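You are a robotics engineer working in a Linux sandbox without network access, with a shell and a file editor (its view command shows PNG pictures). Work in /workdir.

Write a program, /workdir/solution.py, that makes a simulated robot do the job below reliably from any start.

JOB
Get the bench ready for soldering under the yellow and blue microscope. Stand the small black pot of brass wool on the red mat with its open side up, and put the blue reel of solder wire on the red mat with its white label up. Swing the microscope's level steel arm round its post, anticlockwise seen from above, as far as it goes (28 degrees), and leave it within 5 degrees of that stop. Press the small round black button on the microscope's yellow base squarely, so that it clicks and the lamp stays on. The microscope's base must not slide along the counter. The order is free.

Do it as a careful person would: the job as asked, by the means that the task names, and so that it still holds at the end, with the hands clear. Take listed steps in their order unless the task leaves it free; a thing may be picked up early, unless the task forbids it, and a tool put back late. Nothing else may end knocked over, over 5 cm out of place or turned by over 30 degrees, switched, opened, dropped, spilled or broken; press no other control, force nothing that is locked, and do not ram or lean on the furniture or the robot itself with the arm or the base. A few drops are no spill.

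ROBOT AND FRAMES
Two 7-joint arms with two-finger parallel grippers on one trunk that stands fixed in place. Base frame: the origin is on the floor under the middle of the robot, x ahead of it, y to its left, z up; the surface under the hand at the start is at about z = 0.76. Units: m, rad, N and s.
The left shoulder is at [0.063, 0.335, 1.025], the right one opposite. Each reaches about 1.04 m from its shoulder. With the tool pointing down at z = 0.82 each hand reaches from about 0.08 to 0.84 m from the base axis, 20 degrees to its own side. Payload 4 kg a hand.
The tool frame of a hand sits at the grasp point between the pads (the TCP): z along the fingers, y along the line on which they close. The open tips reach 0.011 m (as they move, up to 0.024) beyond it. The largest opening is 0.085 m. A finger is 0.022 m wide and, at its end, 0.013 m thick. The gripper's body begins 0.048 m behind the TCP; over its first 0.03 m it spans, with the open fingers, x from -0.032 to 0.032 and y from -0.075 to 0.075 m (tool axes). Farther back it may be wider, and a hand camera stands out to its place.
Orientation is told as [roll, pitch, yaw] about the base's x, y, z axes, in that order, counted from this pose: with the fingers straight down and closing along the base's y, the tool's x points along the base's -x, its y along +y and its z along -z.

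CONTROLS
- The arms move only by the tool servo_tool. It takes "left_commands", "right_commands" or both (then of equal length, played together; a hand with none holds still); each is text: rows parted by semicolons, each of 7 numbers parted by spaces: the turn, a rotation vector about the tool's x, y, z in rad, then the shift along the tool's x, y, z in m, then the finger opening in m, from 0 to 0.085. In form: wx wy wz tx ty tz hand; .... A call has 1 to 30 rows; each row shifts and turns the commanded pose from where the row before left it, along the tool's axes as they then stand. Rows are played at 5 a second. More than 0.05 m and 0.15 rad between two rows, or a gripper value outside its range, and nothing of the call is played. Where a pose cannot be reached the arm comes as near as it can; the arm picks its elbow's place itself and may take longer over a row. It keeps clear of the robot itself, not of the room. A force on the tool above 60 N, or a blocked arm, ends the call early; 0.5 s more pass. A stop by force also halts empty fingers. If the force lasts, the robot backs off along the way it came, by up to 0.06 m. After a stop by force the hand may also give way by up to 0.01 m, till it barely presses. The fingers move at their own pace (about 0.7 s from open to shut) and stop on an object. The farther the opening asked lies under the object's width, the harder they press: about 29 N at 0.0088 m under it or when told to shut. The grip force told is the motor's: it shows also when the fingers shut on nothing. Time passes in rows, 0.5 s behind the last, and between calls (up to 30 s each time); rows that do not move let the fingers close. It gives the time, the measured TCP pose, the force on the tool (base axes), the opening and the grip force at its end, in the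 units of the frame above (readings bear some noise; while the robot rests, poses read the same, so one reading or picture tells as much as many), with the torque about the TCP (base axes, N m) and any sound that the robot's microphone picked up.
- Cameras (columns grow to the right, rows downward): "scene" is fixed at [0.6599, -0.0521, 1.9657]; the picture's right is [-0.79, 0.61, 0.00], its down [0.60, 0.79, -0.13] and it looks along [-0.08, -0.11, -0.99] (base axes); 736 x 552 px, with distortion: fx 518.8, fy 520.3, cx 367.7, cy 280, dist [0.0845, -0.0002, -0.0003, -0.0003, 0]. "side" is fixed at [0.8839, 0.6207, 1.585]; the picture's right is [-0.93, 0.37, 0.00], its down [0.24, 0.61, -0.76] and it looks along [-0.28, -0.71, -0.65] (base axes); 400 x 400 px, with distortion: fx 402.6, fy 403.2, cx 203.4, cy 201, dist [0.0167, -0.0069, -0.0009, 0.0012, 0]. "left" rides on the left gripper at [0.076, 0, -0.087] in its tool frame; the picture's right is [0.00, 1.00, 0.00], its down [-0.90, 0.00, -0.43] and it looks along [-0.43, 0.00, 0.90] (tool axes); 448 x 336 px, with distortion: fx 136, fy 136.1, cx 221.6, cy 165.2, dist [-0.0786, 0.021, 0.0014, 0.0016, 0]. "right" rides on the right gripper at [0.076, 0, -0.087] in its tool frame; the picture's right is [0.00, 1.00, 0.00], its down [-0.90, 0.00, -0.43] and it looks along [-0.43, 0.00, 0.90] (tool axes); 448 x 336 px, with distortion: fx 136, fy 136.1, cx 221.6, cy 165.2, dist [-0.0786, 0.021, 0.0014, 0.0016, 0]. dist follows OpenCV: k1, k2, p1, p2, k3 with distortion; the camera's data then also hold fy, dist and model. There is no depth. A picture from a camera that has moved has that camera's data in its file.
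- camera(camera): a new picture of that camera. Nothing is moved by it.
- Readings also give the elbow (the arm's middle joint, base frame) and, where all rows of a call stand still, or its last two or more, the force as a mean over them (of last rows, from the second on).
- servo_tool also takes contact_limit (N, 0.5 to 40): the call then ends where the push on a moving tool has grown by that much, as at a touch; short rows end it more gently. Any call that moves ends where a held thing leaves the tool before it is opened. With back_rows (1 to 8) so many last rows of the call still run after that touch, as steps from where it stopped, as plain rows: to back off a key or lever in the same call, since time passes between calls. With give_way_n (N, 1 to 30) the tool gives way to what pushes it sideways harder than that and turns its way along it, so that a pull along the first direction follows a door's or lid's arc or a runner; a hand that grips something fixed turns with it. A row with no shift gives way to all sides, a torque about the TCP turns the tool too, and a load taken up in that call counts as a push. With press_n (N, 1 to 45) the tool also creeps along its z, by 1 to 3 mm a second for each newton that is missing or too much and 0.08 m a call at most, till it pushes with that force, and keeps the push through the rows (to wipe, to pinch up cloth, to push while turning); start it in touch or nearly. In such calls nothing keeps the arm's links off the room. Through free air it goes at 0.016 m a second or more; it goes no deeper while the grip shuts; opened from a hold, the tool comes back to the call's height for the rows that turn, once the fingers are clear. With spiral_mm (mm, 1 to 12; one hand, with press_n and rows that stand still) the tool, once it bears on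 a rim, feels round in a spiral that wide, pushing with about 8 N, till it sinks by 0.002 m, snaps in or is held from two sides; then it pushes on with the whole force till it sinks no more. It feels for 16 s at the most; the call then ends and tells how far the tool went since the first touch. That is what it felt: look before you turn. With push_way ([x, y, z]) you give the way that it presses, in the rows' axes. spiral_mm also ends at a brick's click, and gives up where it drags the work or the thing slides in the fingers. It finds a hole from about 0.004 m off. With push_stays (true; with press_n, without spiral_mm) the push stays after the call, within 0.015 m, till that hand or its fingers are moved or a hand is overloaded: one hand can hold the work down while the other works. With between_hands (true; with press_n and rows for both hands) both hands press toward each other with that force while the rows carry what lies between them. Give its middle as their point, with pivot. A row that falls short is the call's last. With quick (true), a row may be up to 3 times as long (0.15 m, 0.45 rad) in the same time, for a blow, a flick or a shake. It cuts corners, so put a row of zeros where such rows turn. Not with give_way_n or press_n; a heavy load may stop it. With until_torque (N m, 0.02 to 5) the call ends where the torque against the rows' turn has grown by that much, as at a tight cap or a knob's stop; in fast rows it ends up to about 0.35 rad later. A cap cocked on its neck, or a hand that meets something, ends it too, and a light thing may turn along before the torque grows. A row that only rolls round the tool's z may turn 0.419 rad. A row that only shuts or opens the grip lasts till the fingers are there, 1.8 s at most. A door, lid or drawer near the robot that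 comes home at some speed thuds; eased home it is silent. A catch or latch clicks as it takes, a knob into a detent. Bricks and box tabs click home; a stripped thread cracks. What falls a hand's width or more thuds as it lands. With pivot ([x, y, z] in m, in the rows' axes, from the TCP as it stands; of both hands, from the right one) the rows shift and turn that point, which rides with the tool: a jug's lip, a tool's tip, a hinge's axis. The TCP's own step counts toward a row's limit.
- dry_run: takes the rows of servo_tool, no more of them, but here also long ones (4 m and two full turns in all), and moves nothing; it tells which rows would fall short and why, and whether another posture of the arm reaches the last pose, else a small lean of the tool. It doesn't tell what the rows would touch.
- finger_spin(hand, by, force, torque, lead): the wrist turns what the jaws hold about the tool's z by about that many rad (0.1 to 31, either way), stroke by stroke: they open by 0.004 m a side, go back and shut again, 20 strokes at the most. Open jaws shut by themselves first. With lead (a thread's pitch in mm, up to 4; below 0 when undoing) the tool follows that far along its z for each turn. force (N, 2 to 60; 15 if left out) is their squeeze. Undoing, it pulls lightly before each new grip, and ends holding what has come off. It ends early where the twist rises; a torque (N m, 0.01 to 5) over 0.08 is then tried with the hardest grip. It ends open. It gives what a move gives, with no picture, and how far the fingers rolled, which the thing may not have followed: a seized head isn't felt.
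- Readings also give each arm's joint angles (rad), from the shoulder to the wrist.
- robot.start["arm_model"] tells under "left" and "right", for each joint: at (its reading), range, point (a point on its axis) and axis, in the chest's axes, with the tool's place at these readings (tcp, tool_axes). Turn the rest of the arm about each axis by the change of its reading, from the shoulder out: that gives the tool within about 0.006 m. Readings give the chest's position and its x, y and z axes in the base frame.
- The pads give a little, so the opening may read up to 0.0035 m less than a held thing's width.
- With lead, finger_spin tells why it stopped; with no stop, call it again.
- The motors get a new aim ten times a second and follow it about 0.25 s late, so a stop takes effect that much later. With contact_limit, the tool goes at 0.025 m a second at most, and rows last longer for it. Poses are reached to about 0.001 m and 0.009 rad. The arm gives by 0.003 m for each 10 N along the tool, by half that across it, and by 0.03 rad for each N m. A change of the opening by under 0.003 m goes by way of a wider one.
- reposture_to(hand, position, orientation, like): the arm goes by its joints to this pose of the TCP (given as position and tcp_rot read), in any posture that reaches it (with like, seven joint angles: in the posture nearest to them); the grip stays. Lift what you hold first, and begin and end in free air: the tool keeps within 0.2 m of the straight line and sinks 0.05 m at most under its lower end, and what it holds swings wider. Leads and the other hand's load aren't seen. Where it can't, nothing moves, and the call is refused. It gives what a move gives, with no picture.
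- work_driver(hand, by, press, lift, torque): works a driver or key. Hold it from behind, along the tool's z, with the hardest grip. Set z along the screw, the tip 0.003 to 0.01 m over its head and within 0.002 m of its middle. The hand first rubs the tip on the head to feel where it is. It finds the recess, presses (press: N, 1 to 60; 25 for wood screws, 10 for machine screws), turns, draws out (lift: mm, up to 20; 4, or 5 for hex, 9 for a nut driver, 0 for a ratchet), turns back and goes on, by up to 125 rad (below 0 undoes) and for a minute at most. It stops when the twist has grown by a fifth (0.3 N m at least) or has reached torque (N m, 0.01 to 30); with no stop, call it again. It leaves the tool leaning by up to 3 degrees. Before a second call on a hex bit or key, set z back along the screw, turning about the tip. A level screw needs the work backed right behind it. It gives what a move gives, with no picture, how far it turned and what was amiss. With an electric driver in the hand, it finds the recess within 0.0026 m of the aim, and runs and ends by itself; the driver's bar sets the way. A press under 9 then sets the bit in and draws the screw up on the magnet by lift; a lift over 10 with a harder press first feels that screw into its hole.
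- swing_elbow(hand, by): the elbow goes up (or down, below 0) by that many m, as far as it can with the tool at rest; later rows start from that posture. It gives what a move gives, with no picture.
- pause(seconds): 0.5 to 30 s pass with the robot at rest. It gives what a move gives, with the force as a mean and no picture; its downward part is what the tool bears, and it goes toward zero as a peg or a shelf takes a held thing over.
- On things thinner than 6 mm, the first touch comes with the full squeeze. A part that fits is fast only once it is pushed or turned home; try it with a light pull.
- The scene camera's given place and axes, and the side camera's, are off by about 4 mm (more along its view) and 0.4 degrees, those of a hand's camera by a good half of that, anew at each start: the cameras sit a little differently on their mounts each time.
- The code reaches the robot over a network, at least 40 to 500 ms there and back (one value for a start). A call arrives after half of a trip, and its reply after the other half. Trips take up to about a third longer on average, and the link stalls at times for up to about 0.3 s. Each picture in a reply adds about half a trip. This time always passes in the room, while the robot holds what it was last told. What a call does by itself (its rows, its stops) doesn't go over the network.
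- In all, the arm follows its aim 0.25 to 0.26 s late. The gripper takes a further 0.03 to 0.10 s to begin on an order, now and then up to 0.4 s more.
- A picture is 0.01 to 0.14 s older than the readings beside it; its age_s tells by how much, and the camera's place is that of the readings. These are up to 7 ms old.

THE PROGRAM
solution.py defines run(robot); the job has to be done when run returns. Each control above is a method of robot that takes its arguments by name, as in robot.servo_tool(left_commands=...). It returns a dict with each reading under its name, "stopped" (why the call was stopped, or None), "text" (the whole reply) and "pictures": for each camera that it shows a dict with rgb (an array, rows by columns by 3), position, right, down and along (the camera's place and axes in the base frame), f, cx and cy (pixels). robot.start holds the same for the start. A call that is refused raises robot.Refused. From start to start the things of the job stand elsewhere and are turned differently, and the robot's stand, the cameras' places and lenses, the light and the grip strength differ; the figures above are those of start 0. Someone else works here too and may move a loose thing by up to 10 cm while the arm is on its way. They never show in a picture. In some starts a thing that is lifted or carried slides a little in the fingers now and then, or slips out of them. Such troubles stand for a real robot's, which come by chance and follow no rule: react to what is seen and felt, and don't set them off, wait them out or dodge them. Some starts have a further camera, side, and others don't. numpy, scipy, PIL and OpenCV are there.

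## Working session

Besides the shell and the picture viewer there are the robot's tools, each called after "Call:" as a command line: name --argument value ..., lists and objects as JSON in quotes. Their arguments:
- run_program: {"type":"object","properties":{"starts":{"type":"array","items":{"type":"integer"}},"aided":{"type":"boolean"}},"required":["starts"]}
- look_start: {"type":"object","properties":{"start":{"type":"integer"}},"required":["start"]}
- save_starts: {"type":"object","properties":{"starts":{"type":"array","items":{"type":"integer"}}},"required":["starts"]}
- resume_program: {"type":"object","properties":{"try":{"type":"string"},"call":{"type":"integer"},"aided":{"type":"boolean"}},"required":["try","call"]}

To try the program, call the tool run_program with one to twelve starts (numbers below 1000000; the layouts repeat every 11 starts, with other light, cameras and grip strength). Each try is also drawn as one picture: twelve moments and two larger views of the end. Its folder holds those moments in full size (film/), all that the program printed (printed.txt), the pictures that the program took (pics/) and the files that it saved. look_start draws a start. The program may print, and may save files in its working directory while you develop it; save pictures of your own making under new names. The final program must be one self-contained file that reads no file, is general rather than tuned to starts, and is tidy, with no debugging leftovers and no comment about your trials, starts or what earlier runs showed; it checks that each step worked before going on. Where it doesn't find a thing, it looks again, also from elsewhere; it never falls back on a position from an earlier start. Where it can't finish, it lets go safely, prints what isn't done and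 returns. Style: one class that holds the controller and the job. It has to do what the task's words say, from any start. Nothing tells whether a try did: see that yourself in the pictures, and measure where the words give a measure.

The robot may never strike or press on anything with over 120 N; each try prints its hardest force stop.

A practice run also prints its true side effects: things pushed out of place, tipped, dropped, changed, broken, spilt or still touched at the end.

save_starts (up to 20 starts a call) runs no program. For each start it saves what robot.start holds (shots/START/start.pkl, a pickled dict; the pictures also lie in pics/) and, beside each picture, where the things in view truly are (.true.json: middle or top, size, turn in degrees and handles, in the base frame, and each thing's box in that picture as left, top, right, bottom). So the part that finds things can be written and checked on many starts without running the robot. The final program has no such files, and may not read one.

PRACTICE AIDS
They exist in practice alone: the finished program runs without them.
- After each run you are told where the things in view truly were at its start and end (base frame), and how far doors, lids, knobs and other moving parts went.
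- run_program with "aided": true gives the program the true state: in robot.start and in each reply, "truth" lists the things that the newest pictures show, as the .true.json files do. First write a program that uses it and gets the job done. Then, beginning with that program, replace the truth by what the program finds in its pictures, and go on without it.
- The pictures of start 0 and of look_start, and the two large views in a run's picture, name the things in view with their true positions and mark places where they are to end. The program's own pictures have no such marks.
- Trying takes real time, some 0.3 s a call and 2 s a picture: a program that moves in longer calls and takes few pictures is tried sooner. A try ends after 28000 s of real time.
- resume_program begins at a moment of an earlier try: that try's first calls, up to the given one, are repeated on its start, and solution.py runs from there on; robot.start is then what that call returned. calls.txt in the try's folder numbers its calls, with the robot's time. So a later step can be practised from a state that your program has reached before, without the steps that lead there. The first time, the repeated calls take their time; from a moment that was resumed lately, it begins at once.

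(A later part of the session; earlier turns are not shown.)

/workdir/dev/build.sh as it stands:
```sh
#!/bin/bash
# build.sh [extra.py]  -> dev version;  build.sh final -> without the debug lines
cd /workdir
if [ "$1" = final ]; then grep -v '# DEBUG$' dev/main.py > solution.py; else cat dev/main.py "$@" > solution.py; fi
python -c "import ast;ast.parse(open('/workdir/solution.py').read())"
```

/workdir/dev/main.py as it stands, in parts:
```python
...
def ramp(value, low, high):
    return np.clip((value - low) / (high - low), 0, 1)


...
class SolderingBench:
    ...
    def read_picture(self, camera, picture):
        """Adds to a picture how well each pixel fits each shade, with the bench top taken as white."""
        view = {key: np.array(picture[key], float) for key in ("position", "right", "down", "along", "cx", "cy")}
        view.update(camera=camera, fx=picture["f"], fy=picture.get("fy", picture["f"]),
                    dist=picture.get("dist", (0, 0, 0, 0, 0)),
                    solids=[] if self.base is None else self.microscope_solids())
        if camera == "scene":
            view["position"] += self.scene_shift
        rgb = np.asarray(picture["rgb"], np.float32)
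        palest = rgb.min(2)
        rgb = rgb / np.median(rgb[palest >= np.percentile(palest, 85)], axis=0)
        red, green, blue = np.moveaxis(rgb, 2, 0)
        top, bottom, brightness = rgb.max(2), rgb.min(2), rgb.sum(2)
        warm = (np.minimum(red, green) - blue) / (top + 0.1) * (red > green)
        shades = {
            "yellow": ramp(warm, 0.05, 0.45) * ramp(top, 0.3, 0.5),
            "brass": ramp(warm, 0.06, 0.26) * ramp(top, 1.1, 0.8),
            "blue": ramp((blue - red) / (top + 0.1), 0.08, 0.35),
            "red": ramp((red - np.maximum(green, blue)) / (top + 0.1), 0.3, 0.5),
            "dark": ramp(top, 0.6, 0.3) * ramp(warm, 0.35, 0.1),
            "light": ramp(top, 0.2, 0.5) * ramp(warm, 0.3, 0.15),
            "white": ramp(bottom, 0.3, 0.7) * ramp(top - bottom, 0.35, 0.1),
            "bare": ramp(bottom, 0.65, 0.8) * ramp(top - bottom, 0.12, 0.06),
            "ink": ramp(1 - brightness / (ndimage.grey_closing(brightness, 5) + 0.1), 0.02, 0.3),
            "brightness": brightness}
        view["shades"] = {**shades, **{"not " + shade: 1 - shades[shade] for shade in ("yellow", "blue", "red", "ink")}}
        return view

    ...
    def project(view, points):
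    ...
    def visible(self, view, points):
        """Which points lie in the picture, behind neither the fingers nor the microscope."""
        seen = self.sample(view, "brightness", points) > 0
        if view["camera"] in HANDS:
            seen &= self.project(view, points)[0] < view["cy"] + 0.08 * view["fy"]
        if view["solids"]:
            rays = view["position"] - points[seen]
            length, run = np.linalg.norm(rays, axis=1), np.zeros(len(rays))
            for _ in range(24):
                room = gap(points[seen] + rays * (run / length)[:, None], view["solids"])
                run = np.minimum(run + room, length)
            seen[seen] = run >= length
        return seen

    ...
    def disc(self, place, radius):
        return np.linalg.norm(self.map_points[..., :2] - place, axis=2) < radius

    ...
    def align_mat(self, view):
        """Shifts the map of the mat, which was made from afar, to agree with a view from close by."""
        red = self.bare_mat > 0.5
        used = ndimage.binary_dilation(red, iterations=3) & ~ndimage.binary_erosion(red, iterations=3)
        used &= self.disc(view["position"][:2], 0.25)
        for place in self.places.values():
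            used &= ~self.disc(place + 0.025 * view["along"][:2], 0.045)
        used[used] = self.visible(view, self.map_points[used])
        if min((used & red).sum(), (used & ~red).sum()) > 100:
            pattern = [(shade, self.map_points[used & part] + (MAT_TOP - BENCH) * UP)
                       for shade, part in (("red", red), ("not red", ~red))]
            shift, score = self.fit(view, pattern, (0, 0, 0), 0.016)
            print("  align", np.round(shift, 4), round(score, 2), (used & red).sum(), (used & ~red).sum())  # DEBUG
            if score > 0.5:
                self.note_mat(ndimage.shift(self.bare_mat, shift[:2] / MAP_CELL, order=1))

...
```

```bash
cd /workdir; sed -n 830,1242p dev/main.py
```

```text
        return points, slack, merit

    def well_placed(self, thing):
        points, _, merit = self.rate_mat(thing)
        near = np.linalg.norm(points - self.places[thing.name], axis=1) < MAP_CELL / 2
        print("  merit", thing.name, merit[near].max(initial=-1), merit.max())  # DEBUG
        return merit[near].max(initial=-1) > min(merit.max(initial=0) - 0.004, 0.001)

    def free_spots(self, thing):
        points, slack, merit = self.rate_mat(thing)
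        spots = []
        for index in np.argsort(0.08 * np.linalg.norm(points - self.base[:2], axis=1) - merit):
            if slack[index] > -0.002 and all(np.linalg.norm(points[index] - spot) > 0.008 for spot in spots):
                spots.append(points[index])
        return spots[:3]

    def survey_clutter(self, thing, view):
        """Maps the bench, all that lies on it besides the thing, and that part of it which may be tall."""
        bare = ndimage.binary_opening(self.chart([view, self.close_view], "bare", 0.0) > 0.5)
        bench = np.arange(MAP_SHAPE[0])[:, None] > ndimage.median_filter(bare.argmax(0), 75) + 1
        clutter = bench & ~bare & (self.to_mat > 0.05) & ~self.disc(self.places[thing.name], thing.radius + 0.022)
        for other in (POT, REEL):
            if other is not thing and other.name in self.places:
                clutter |= self.disc(self.places[other.name], other.radius + 0.004)
        tall = ndimage.binary_opening(clutter & ~self.on_base(self.map_points, 0.01), iterations=3)
        self.bench = bench
        self.clutter, self.tall = (ndimage.gaussian_filter(chart * 1.0, 0.01 / MAP_CELL) for chart in (clutter, tall))

    def open_places(self, hand):
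        """Two places with room all round on the bare bench, ahead of this arm and short of the microscope."""
        room = ndimage.distance_transform_edt(self.bench & (self.clutter < 0.3), MAP_CELL)
        wanted = (self.base[0] - 0.23, 0.8 * self.arms[hand]["point"][1][1])
        cost = np.linalg.norm(self.map_points[..., :2] - wanted, axis=2) - 4 * np.minimum(room, 0.1)
        places = []
        for _ in range(2):
            places.append(self.map_points.reshape(-1, 3)[cost.argmin(), :2])
            cost[self.disc(places[-1], 0.1)] = np.inf
        return places

    def hover(self, thing, places):
        """The poses in which the thing is carried: lower at the mat, to pass under the microscope's ring light."""
        lift = np.interp(self.map_value(self.to_mat - 0.05, places), (-0.05, 0), (MAT_LIFT, BENCH_LIFT))
        return level_pose(places, thing.grip_height + lift)

    def finger_on_base(self, thing, places, play):
        """Whether a finger would come down on the microscope's base when opened this far beyond the thing."""
        reach = thing.radius + play + FINGER_THICKNESS
        return self.on_base(put(patch((-0.03, 0.012, 2), (-reach, reach, 2), 0), places)).any(-1)

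    def rate_places(self, hand, thing, places):
        """For the level hand at each place: the cost per metre, that of going down, and whether it can rise there."""
        poses = self.hover(thing, places)
        spheres = hand_spheres(poses)
        shoulder, wrist = self.arms[hand]["point"][1], spheres[:, -1]
        span = np.linalg.norm(wrist - shoulder, axis=1, keepdims=True)
        line = (wrist - shoulder) / span
        normal = (UP - line * line[:, 2:]) / np.sqrt(1 - line[:, 2:] ** 2)
        along = (UPPER_ARM ** 2 - FOREARM ** 2 + span ** 2) / (2 * span)
        elbow = shoulder + along * line + np.sqrt(np.maximum(UPPER_ARM ** 2 - along ** 2, 0)) * normal
        forearm = wrist[:, None] + np.array([0.15, 0.3, 0.5, 0.75, 1])[:, None] * (elbow - wrist)[:, None]
        microscope = self.microscope_solids()
        room = np.minimum((gap(spheres, microscope + self.trunk_solids()) - HAND_SPHERES[:, 3]).min(1),
                          gap(forearm, microscope + self.trunk_solids()[:1]).min(1) - LINK_RADIUS)
        bend = np.einsum("ij,ij->i", (wrist - elbow) / FOREARM, poses[:, :3, 2])
        spheres[..., 2] = BENCH + ROD_HEIGHT
        headroom = gap(spheres, microscope) - HAND_SPHERES[:, 3]
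        cramped = (headroom[:, 0] < 0.05) * sum(self.on_base(places, margin) for margin in (0.05, 0.07))
        front = put(patch((-0.12, 0.02, 5), (-0.075, 0.075, 5), 0), places)
        back = put(patch((-0.33, -0.155, 6), (-0.05, 0.05, 4), 0), places)
        strain = ramp(span[:, 0], 0.36, 0.29) + ramp(span[:, 0], 0.67, 0.72) + ramp(bend, 0.2, -0.2)
        in_the_way = (3 * self.map_value(self.clutter, put(rings((0.02,), 0, 6), places)).mean(1)
                      + 2 * self.map_value(self.tall, front).sum(1) + 4 * self.map_value(self.tall, back).sum(1))
        cost = 1 + 40 * ramp(room, 0.07, 0.0) ** 3 + 4 * strain + in_the_way + cramped
        cost[(room < 0.009) | (bend < -0.25) | (span[:, 0] > 0.725)] = np.inf
        descent = 0.1 * cost + self.map_value(self.clutter, front).sum(1)
        return cost, descent, headroom.min(1) > 0.04

    def rate_grips(self, hand, thing, places):
        """The cost of gripping the thing from each place. A grip that has failed is not tried again."""
        cost = self.rate_places(hand, thing, places)[1]
        cost += 2 * sum(self.finger_on_base(thing, places, play) for play in (0.0, 0.004, 0.007))
        for grip in self.failed_grips:
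            cost[(np.abs(places - grip) < (0.008, 0.008, 0.15)).all(1)] = np.inf
        return cost

    def plan_carry(self, hand, thing, spot):
        """The cheapest ways for this hand to take the thing to the spot, from where it is or from an open place.

        Each is a cost, the places that lead in behind the thing, and the places from there to the spot.
        """
        origins = [self.places[thing.name], *self.open_places(hand)]
        cell, azimuths = 0.0125, np.arange(-150, 151, 5) * DEGREE
        low, high = np.min([*origins, spot], 0) - (0.25, 0.25), np.max([*origins, spot], 0) + (0.1, 0.25)
        grid = lattice(np.arange(low[0], high[0], cell), np.arange(low[1], high[1], cell), azimuths)
        wrists = level_pose(grid, thing.grip_height)[..., :3, :] @ (0, 0, -WRIST_TO_TCP, 1)
        to_wrist = wrists - self.arms[hand]["point"][1]
        usable = (np.linalg.norm(to_wrist[..., :2], axis=3) > 0.285) & (np.linalg.norm(to_wrist, axis=3) < 0.725)
        usable[0] = usable[:, 0] = usable[:, :, 0] = False
        places = grid[usable]
        ratings = [self.rate_places(hand, thing, part) for part in np.array_split(places, 20)]
        cost, descent, free_above = map(np.concatenate, zip(*ratings))
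        node = np.full(usable.shape, -1)
        node[usable] = np.where(np.isfinite(cost), np.arange(len(places)), -1)
        edges = []
        for offset in list(itertools.product((-1, 0, 1), repeat=3))[:13]:
            neighbour = np.roll(node, offset, (0, 1, 2))
            first, second = (side[(node >= 0) & (neighbour >= 0)] for side in (node, neighbour))
            length = np.linalg.norm(np.multiply(offset, (cell, cell, 0.018)))
            edges.append((length * (cost[first] + cost[second]) / 2, first, second))
        weight, first, second = map(np.concatenate, zip(*edges))
        graph = coo_matrix((weight, (first, second)), (len(places),) * 2).tocsr()

        def nodes(exact):
            row, column = np.round((exact[:, :2] - low) / cell).astype(int).T
            return node[row, column, np.arange(len(azimuths))]

        def value(values, exact):
            return np.append(values, np.inf)[nodes(exact)]

        def trace(index, previous, ending):
            route = [index]
            while previous[route[-1]] >= 0:
                route.append(previous[route[-1]])
            route = np.pad(np.concatenate([places[route], ending]), ((3, 3), (0, 0)), "edge")
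            return ndimage.gaussian_filter1d(route, 1.5, axis=0, mode="nearest")

        goals = lattice(spot[:1], spot[1:], azimuths)[0, 0]
        gates = behind(goals, STAND_OFF)
        exits = np.flatnonzero(free_above & np.isfinite(cost))
        to_air, toward_air, _ = dijkstra(graph, directed=False, indices=exits, return_predecessors=True, min_only=True)
        arrival = value(to_air + descent, gates) + self.rate_places(hand, thing, goals)[1]
        end = arrival.argmin()
        if not np.isfinite(arrival[end]):
            return []
        to_goal, toward_goal = dijkstra(graph, directed=False, indices=nodes(gates)[end], return_predecessors=True)
        last_leg = np.linspace(gates[end], goals[end], 5)[1:]
        plans = []
        for at in origins:
            starts = lattice(at[:1], at[1:], azimuths)[0, 0]
            entries = behind(starts, STAND_OFF)
            total = (value(to_air + 0.5 * descent + 0.5 * ~free_above, entries)
                     + self.rate_grips(hand, thing, starts) + value(to_goal, starts))
            total += np.abs(self.tail_error(thing, azimuths)) > 0.8 * TAIL_TOLERANCE if at is origins[0] else 1.7
            for i in np.argsort(total)[:8:2]:
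                if total[i] < 20:
                    way_out = self.start_at(trace(nodes(entries)[i], toward_air, last_leg[:0]), entries[i, :2])
                    route = self.start_at(trace(nodes(starts)[i], toward_goal, last_leg), at)
                    plans.append((total[i], way_out[::-1], route))
        return sorted(plans, key=lambda plan: plan[0])

    @staticmethod
    def start_at(route, point):
        """The route with its beginning eased over to this point."""
        share = ramp(np.arange(len(route)), 10, 0)[:, None]
        return route + share * np.append(point - route[0, :2], 0)

    def tail_error(self, thing, azimuth):
        """How far the reel's stiff wire end has to turn to be clear of the fingers, and later of the pot.

        It is to point ahead of the level hand, or back at it if the pot is on the mat already.
        """
        if thing is not REEL or self.tail is None:
            return 0 * azimuth
        return wrap(azimuth + np.pi * self.on_mat(POT) - self.tail)

    def plans(self, thing):
        """Ways to the mat and, for a thing that lies too awkwardly for those, ways back to an open place."""
        goals = list(itertools.product(HANDS, self.free_spots(thing)))
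        if goals and not self.on_mat(thing):
            goals += [(hand, self.open_places(HANDS[0])[0]) for hand in HANDS]
        for hand, spot in goals:
            plans = self.plan_carry(hand, thing, spot)
            print("plans", thing.name, hand, np.round(self.places[thing.name], 4), np.round(spot - self.base[:2], 4), [(round(float(c), 2), *np.round(r[0, :2], 2).tolist(), round(r[0, 2] / DEGREE)) for c, w, r in plans[:3]])  # DEBUG
            for _, way_in, route in plans:
                yield hand, way_in, route

    # ------------------------------------------------------------------ the pot and the reel

    def glide(self, hand, thing, route):
        """Moves the level hand along the route, feeling its way where the microscope is near."""
        poses = self.hover(thing, route)
        tight = (gap(hand_spheres(poses), self.microscope_solids()) - HAND_SPHERES[:, 3]).min(1) < 0.035
        tight = ndimage.binary_closing(np.pad(tight, 8, "edge"), iterations=4)[8:-8]
        for part in np.split(np.arange(len(poses)), np.flatnonzero(np.diff(tight)) + 1):
            options = {"step": 0.005, "contact_limit": 7} if tight[part[0]] else {"step": 0.02, "turn": 0.07}
            stopped = self.follow(hand, poses[part], **options)
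            if stopped:
                return stopped
        return None

    def holds(self, hand, thing):
        width = self.reading[hand + "_gripper_width"]
        return abs(width - 2 * thing.radius + 0.0015) < 0.0045 and self.reading[hand + "_finger_force"] > 5

    def grip(self, hand, thing):
        self.set_fingers(hand, 2 * thing.radius - 0.014)
        print("  grip", self.reading[hand + "_gripper_width"], self.reading[hand + "_finger_force"])  # DEBUG
        return self.holds(hand, thing)

    def lower(self, hand, pose):
        """Takes the open fingers gently down round a thing. Tells whether they came low enough to grip it."""
        if self.follow(hand, [pose], 0.003, contact_limit=4):
            self.move(hand, [raised(pose, self.aim[hand][2, 3] + 0.001)])
            print("  touched", round(self.aim[hand][2, 3] - pose[2, 3], 4))  # DEBUG
        return self.aim[hand][2, 3] < pose[2, 3] + 0.012

    def rearrange(self, thing, shift, turn):
        """Looks at the thing from above and, with a grip from there, shifts and turns it as told.

        Tells whether a hand could get there.
        """
        def way(azimuth):
            low = thing.grip_height + 0.004
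            high = low + 0.04 * shift.any()
            share, height = np.transpose([(0, 0.3), (0, 0.08), (0, low), (0, high), (0.5, high),
                                          (1, high), (1, low), (1, 0.08), (1, 0.3)])
            points = np.column_stack([at + share[:, None] * shift, floor + height])
            return tool_pose(points, azimuth + share * turn, np.pi / 2)

        def risk(path):
            fingers = path[2, :3, 3] + np.outer((-0.045, 0.045), path[2, :3, 1])
            tall = self.map_value(self.tall, hand_spheres(subdivide(path[2:6], 0.02)))
            return tall.sum(1).max() + 2 * self.map_value(self.clutter, fingers).sum()

        at, tail = self.places[thing.name], self.tail
        floor = BENCH + self.support(at[None])[0]
        azimuths = np.arange(8) * np.pi / 4
        if thing is REEL and tail is not None:
            azimuths = tail + np.array([-35, 5, 145, 185]) * DEGREE
        risks = np.array([risk(way(azimuth)) for azimuth in azimuths])
        azimuths = azimuths[risks < risks.min() + 0.3]
        hand, index = self.any_hand_ready([way(azimuth) for azimuth in azimuths])
        if not hand:
            return False
        try:
            self.move(hand, way(azimuths[index])[1:2], 0.02)
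            expected, at = at, self.find_close_by(hand, thing, at)
            print("  from above", hand, at, "shift", np.round(shift, 3), "turn by", round(turn / DEGREE))  # DEBUG
            as_expected = at is not None and np.linalg.norm(at - expected) < 0.02
            if as_expected and (turn or shift.any()) and (tail is None or abs(wrap(self.tail - tail)) < 0.3):
                path = way(azimuths[index])
                self.opening[hand] = 2 * thing.radius + 0.016
                self.move(hand, path[1:2], 0.005)
                if self.lower(hand, path[2]) and self.grip(hand, thing):
                    if not self.follow(hand, path[3:4], 0.005):
                        self.follow(hand, path[4:6], 0.015, 0.08, until_torque=0.5)
                    print("  rearranged", self.reading["stopped"])  # DEBUG
                    if self.holds(hand, thing):
                        self.set_down(hand, thing)
                self.set_fingers(hand, 2 * thing.radius + 0.016)
                self.move(hand, [raised(self.aim[hand], floor + 0.08)], 0.008)
                self.find_close_by(hand, thing, self.aim[hand][:2, 3])
        finally:
            self.set_fingers(hand, WIDE_OPEN)
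            self.follow(hand, [raised(self.aim[hand], floor + 0.3)], 0.025)
        return True

    def pick_up(self, hand, thing, route):
        """From behind the route's beginning, grips and lifts the thing. Gives the route as corrected, or None."""
        planned, tail_error = route[0, :2], abs(self.tail_error(thing, route[0, 2]))
        for _ in range(3):
            at = self.find_close_by(hand, thing, route[0])
            print("  seen", thing.name, at, route[0])  # DEBUG
            if (at is None or np.linalg.norm(at - planned) > 0.025
                    or abs(self.tail_error(thing, route[0, 2])) > max(tail_error, TAIL_TOLERANCE) + 0.1):
                return None
            route = self.start_at(route, at)
            back, above = self.hover(thing, np.array([behind(route[0], STAND_OFF), route[0]]))
            low = level_pose(route[0], thing.grip_height + self.support(at[None])[0])
            self.opening[hand] = 2 * (thing.radius + (0.004 if self.finger_on_base(thing, route[0], 0.025) else 0.016))
            self.move(hand, [back, above], 0.012)
            if not self.lower(hand, low):
                self.failed_grips.append(route[0])
                self.move(hand, [above, back], 0.008)
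                return None
            again = self.find_close_by(hand, thing, at)
            if again is not None and np.linalg.norm(again - at) < 0.008:
                if self.grip(hand, thing) and not self.follow(hand, [above], 0.005) and self.holds(hand, thing):
                    return route
                print("  lost", self.reading["stopped"], self.reading.get("heard"), self.reading[hand + "_gripper_width"], self.reading[hand + "_position"])  # DEBUG
                self.set_fingers(hand, 2 * thing.radius + 0.01)
            print("  no grip", self.reading["stopped"])  # DEBUG
            self.move(hand, [above], 0.008)
            self.opening[hand] = WIDE_OPEN
            self.move(hand, [back], 0.008)
        return None

    def set_down(self, hand, thing):
        """Lowers what the hand holds till it stands, lets go and rises again."""
        above = self.aim[hand]
        below = raised(above, BENCH + thing.grip_height + self.support(above[None, :2, 3])[0] - 0.004)
        self.follow(hand, [below], 0.001, contact_limit=3.5)
        print("  down", bool(self.reading["stopped"]), self.reading[hand + "_position"], self.reading[hand + "_wrist_force"])  # DEBUG
        self.look(hand)  # DEBUG
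        self.set_fingers(hand, 2 * thing.radius + 0.01)
        self.follow(hand, [above], 0.005)

    def carry(self, hand, thing, way_in, route):
        """Takes the thing along the route. However it goes, the hand comes back empty by the same way."""
        way_back = way_in[::-1]
        try:
            self.opening[hand] = WIDE_OPEN
            self.move(hand, [level_pose(way_in[0], 0.1)], 0.025)
            stopped = self.follow(hand, self.hover(thing, way_in[:1]), 0.005, contact_limit=5)
            if stopped or self.glide(hand, thing, way_in):
                return
            route = self.pick_up(hand, thing, route)
            if route is None:
                return
            way_back = np.concatenate([route[::-1], way_back])
            self.look(hand)  # DEBUG
            stopped = self.glide(hand, thing, route)
            print("  carried", stopped, self.reading[hand + "_gripper_width"], self.reading[hand + "_position"])  # DEBUG
            self.look(hand)  # DEBUG
            if self.holds(hand, thing) and not stopped:
                self.set_down(hand, thing)
        finally:
            self.come_back(hand, thing, way_back)

    def come_back(self, hand, thing, way):
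        """Backs out along the way and rises. A thing still held is put down where the way ends."""
        def rest_of(way):
            return way[np.abs(self.hover(thing, way) - self.aim[hand]).sum((1, 2)).argmin():]

        self.places.pop(thing.name, None)
        if not self.holds(hand, thing):
            self.set_fingers(hand, WIDE_OPEN)
            way = rest_of(way)
            self.glide(hand, thing, way[:9])
            view = self.look(hand)
            self.note_thing(view, thing, way[0], 0.12, expected=True)
            self.align_mat(view)
            print("  left at", self.places.get(thing.name))  # DEBUG
        if all(self.glide(hand, thing, rest_of(way)) for _ in range(3)):
            raise RuntimeError(f"the {hand} hand is caught on its way back")
        if self.holds(hand, thing):
            self.set_down(hand, thing)
        self.follow(hand, [level_pose(way[-1], ENTRY_HEIGHT)], 0.025)
        self.set_fingers(hand, WIDE_OPEN)

    def seek(self, thing):
        """Looks for the thing from one camera after another. Gives the first picture."""
        views = []
        for view in self.overviews():
            views.append(view)
            self.find_on_bench(view, REEL if thing is POT else POT)
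            if self.find_on_bench(view, thing):
                return views[0]
        raise RuntimeError("it was not found standing the right way up")

    def try_to_place(self, thing, view):
        """One go at taking the thing to the mat, or at rearranging it for that. Tells whether there was a way."""
        self.survey_clutter(thing, view)
        if thing is REEL and self.tail is None and self.rearrange(REEL, np.zeros(2), 0) and self.tail is not None:
            return True
        for hand, way_in, route in self.plans(thing):
            path = [level_pose(way_in[0], ENTRY_HEIGHT), *self.hover(thing, way_in),
                    level_pose(route[0], thing.grip_height), *self.hover(thing, route),
                    level_pose(route[-1], thing.grip_height)]
            shift, turn = np.round(route[0, :2] - self.places[thing.name], 3), self.tail_error(thing, route[0, 2])
            self.park(but=hand)
            if shift.any() or abs(turn) > TAIL_TOLERANCE:
                if self.postures_for(hand, [path]) and self.rearrange(thing, shift, turn):
                    return True
            if not shift.any() and self.get_ready(hand, [path]) is not None:
                self.carry(hand, thing, way_in, route)
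                return True
        return False

    def put_on_mat(self, thing):
        if self.bare_mat is None:
            self.survey_mat()
        for goes_left in range(8, -1, -1):
            view = self.seek(thing)
            if self.on_mat(thing):
                self.corrections[thing.name] -= 1
                if self.corrections[thing.name] < 0 or self.well_placed(thing):
                    break
            if not goes_left or not self.try_to_place(thing, view):
                break
        if not self.on_mat(thing):
            raise RuntimeError("no safe way to carry it there has worked")
        self.corrections[thing.name] = 0

    # ------------------------------------------------------------------ the job

    def attempt(self, step, *arguments):
        """Gives what kept the step from being done, or None."""
        try:
            step(*arguments)
        except (RuntimeError, self.robot.Refused) as trouble:
            print("trouble", trouble)  # DEBUG
            return str(trouble)
        return None

    def run(self):
        trouble = self.attempt(self.locate_microscope)
        if trouble:
            print(f"Nothing is done: {trouble}.")
            return
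        lamp = ("switching the lamp on", self.switch_lamp_on)
        arm = ("swinging the microscope's arm", self.swing_arm)
        reel, pot = ((f"putting the {thing.name} on the mat", self.put_on_mat, thing) for thing in (REEL, POT))
        # A step that comes up again is checked, and made good if it does not hold.
        # The swung arm bars the way to the button, so the lamp is made sure of before the swing.
        troubles = {name: self.attempt(*step) for name, *step in (lamp, lamp, arm, reel, pot, reel, pot, lamp, arm)}
        troubles["taking the hands clear"] = self.attempt(self.park)
        for name, trouble in troubles.items():
            print(f"NOT done: {name}: {trouble}." if trouble else f"Done: {name}.")


def run(robot):
    SolderingBench(robot).run()
```

```bash
cd /workdir; cat dev/t_mat2.py; cat dev/t_lamp6.py; cat dev/t_end.py
```

```text
from data import *
import pickle
D=pickle.load(open('mat.pkl','rb'))
b,d,T=make(0)
def linear_red(pic):
    rgb=np.asarray(pic['rgb'],np.float32); palest=rgb.min(2); rgb=rgb/np.median(rgb[palest>=np.percentile(palest,85)],axis=0)
    red,green,blue=np.moveaxis(rgb,2,0); top=rgb.max(2)
    pure=ramp((red-np.maximum(green,blue))/(top+0.1),0.3,0.5)
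    return ramp((red-green)/(ndimage.grey_dilation(red-green,7)+1e-3),0.3,0.7)*ndimage.grey_dilation(pure,5)
old_visible=SolderingBench.visible
def visible2(self, view, points):
    seen = self.sample(view, "brightness", points) > 0
    if view["camera"] in HANDS:
        row, column = self.project(view, points)
        between = np.abs(column - view["cx"]) < 0.3 * view["fx"]
        seen &= row < view["cy"] + np.where(between, 0.55, 0.08) * view["fy"]
    if view["solids"]:
        rays = view["position"] - points[seen]
        length, run = np.linalg.norm(rays, axis=1), np.zeros(len(rays))
        for _ in range(24):
            room = gap(points[seen] + rays * (run / length)[:, None], view["solids"])
            run = np.minimum(run + room, length)
        seen[seen] = run >= length
    return seen
def align(self, view, R):
    red = self.bare_mat > 0.5
    used = ndimage.binary_dilation(red, iterations=3) & ~ndimage.binary_erosion(red, iterations=3)
    used &= self.disc(view["position"][:2], R)
    for place in self.places.values():
        used &= ~self.disc(place + 0.025 * view["along"][:2], 0.045)
    used[used] = self.visible(view, self.map_points[used])
    self.n=min((used & red).sum(), (used & ~red).sum())
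    if self.n > 40:
        pattern = [(shade, self.map_points[used & part] + (MAT_TOP - BENCH) * UP) for shade, part in (("red", red), ("not red", ~red))]
        shift, score = self.fit(view, pattern, (0, 0, 0), 0.016)
        if score > 0.5: self.note_mat(ndimage.shift(self.bare_mat, shift[:2] / MAP_CELL, order=1))
def study(name,newred,vis,R):
    SolderingBench.visible=vis; out=[];rs=[];ns=[]
    for e in D:
        b.base=None; b.scene_shift=e['shift']; b.places={}
        def V(f,cam):
            pic=loadpic(f); v=b.read_picture(cam,pic)
            if newred: v['shades']['red']=linear_red(pic); v['shades']['not red']=1-v['shades']['red']
            return v
        b.base=e['base']; b.arm_angle=np.radians(38); close=V(e['close'],'right'); b.arm_angle=np.radians(61.7)
        b.note_mat(b.chart([close,V(e['scene'],'scene')],'red',MAT_TOP))
        rs.append(b.free_spots(REEL)[0]-e['true'][:2])
        v=V(e['near'][0],'right'); b.note_thing(v,REEL,np.append(e['true'][:2]+(0.288,0.245),0),0.03,True)
        if R: align(b,v,R); ns.append(b.n)
        out.append(b.free_spots(POT)[0]-e['true'][:2])
    out=np.array(out); rs=np.array(rs); cl=np.linalg.norm(out-(0.2445,0.2795),axis=1)-0.026
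    f=lambda a:f'{a.mean()*1000:.1f}+-{a.std()*1000:.1f} [{a.min()*1000:.0f},{a.max()*1000:.0f}]'
    print(name,'| pot x',f(out[:,0]),'y',f(out[:,1]),'phone gap',f(cl),'| reel x',f(rs[:,0]),'y',f(rs[:,1]),min(ns,default=0),flush=True)
if __name__=='__main__':
    study('now',False,old_visible,0.25)
    study('no align',False,old_visible,0)
    study('between .25',False,visible2,0.25)
    study('between .16',False,visible2,0.16)
    study('lin between .25',True,visible2,0.25)
    study('lin between .16',True,visible2,0.16)
from data import *
for run in sorted(glob.glob('/workdir/runs/02[01]_*')):
    b,T=bench_for(run); F=sorted(glob.glob(run+'/pics/*_scene.png'))
    b.arm_angle=np.radians(38); off=b.read_picture('scene',loadpic(F[2])); on=b.read_picture('scene',loadpic(F[3])); g=b.light_gain(off,on)
    b.arm_angle=np.radians(61.7); end=b.read_picture('scene',loadpic(F[-1]))
    b.places={'a':b.base[:2]+(0.226,0.25),'b':b.base[:2]+(0.29,0.245)}
    print(run.split('_')[-1],'press gain %.3f'%g,'end vs off %.3f'%b.light_gain(off,end),'hand pics',len(glob.glob(run+'/pics/*_right.png'))+len(glob.glob(run+'/pics/*_left.png')),'scene',len(F))
from data import *
ims=[]
for run in sorted(glob.glob(f'/workdir/runs/{sys.argv[1]}_*')):
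    b,T=bench_for(run); F=sorted(glob.glob(run+'/pics/*_scene.png'))
    p=loadpic(F[-1]); v=b.read_picture('scene',p)
    r,c=b.project(v,put([(0.24,0.27,0)],b.base)); r0,c0=int(r[0])-65,int(c[0])-75
    z=cv2.resize(np.pad(p['rgb'],((0,100),(0,100),(0,0)))[r0:r0+130,c0:c0+150],None,fx=2.5,fy=2.5,interpolation=cv2.INTER_CUBIC).copy()
    cv2.putText(z,run.split('_')[-1],(4,18),0,0.6,(255,0,255),2); ims.append(z)
save('a.png',mosaic(ims,4))
```

```bash
cd /workdir; cp dev/main.py dev/main_v5.py; cp solution.py dev/solution_run022.py
python - <<'E'
p='/workdir/dev/main.py'; s=open(p).read()
def rep(a,b):
    global s
    assert s.count(a)==1,a
    s=s.replace(a,b)
rep('''        """Which points lie in the picture, behind neither the fingers nor the microscope."""
''','''        """Which points lie in the picture, behind neither the open fingers nor the microscope."""
''')
rep('''            seen &= self.project(view, points)[0] < view["cy"] + 0.08 * view["fy"]
''','''            row, column = self.project(view, points)
            between_fingers = np.abs(column - view["cx"]) < 0.3 * view["fx"]
            seen &= row < view["cy"] + np.where(between_fingers, 0.55, 0.08) * view["fy"]
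''')
rep('used &= self.disc(view["position"][:2], 0.25)','used &= self.disc(view["position"][:2], 0.16)')
rep('(used & ~red).sum()) > 100:','(used & ~red).sum()) > 40:')
rep('''        shades = {
''','''        near_red = ndimage.grey_dilation(ramp((red - np.maximum(green, blue)) / (top + 0.1), 0.3, 0.5), 5)
        shades = {
''')
rep('''            "red": ramp((red - np.maximum(green, blue)) / (top + 0.1), 0.3, 0.5),
''','''            "red": ramp((red - green) / (ndimage.grey_dilation(red - green, 7) + 1e-3), 0.3, 0.7) * near_red,
''')
open(p,'w').write(s)
E
dev/build.sh final; awk 'length>120' solution.py; md5sum solution.py; grep -n "DEBUG\|truth" solution.py; python -m pyflakes solution.py 2>/dev/null; diff dev/solution_run022.py solution.py
```

```text
2e0553e9595c7f5cf3b6b40366716b5c  solution.py
442a443
>         near_red = ndimage.grey_dilation(ramp((red - np.maximum(green, blue)) / (top + 0.1), 0.3, 0.5), 5)
447c448
<             "red": ramp((red - np.maximum(green, blue)) / (top + 0.1), 0.3, 0.5),
---
>             "red": ramp((red - green) / (ndimage.grey_dilation(red - green, 7) + 1e-3), 0.3, 0.7) * near_red,
473c474
<         """Which points lie in the picture, behind neither the fingers nor the microscope."""
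---
>         """Which points lie in the picture, behind neither the open fingers nor the microscope."""
476c477,479
<             seen &= self.project(view, points)[0] < view["cy"] + 0.08 * view["fy"]
---
>             row, column = self.project(view, points)
>             between_fingers = np.abs(column - view["cx"]) < 0.3 * view["fx"]
>             seen &= row < view["cy"] + np.where(between_fingers, 0.55, 0.08) * view["fy"]
784c787
<         used &= self.disc(view["position"][:2], 0.25)
---
>         used &= self.disc(view["position"][:2], 0.16)
788c791
<         if min((used & red).sum(), (used & ~red).sum()) > 100:
---
>         if min((used & red).sum(), (used & ~red).sum()) > 40:
```

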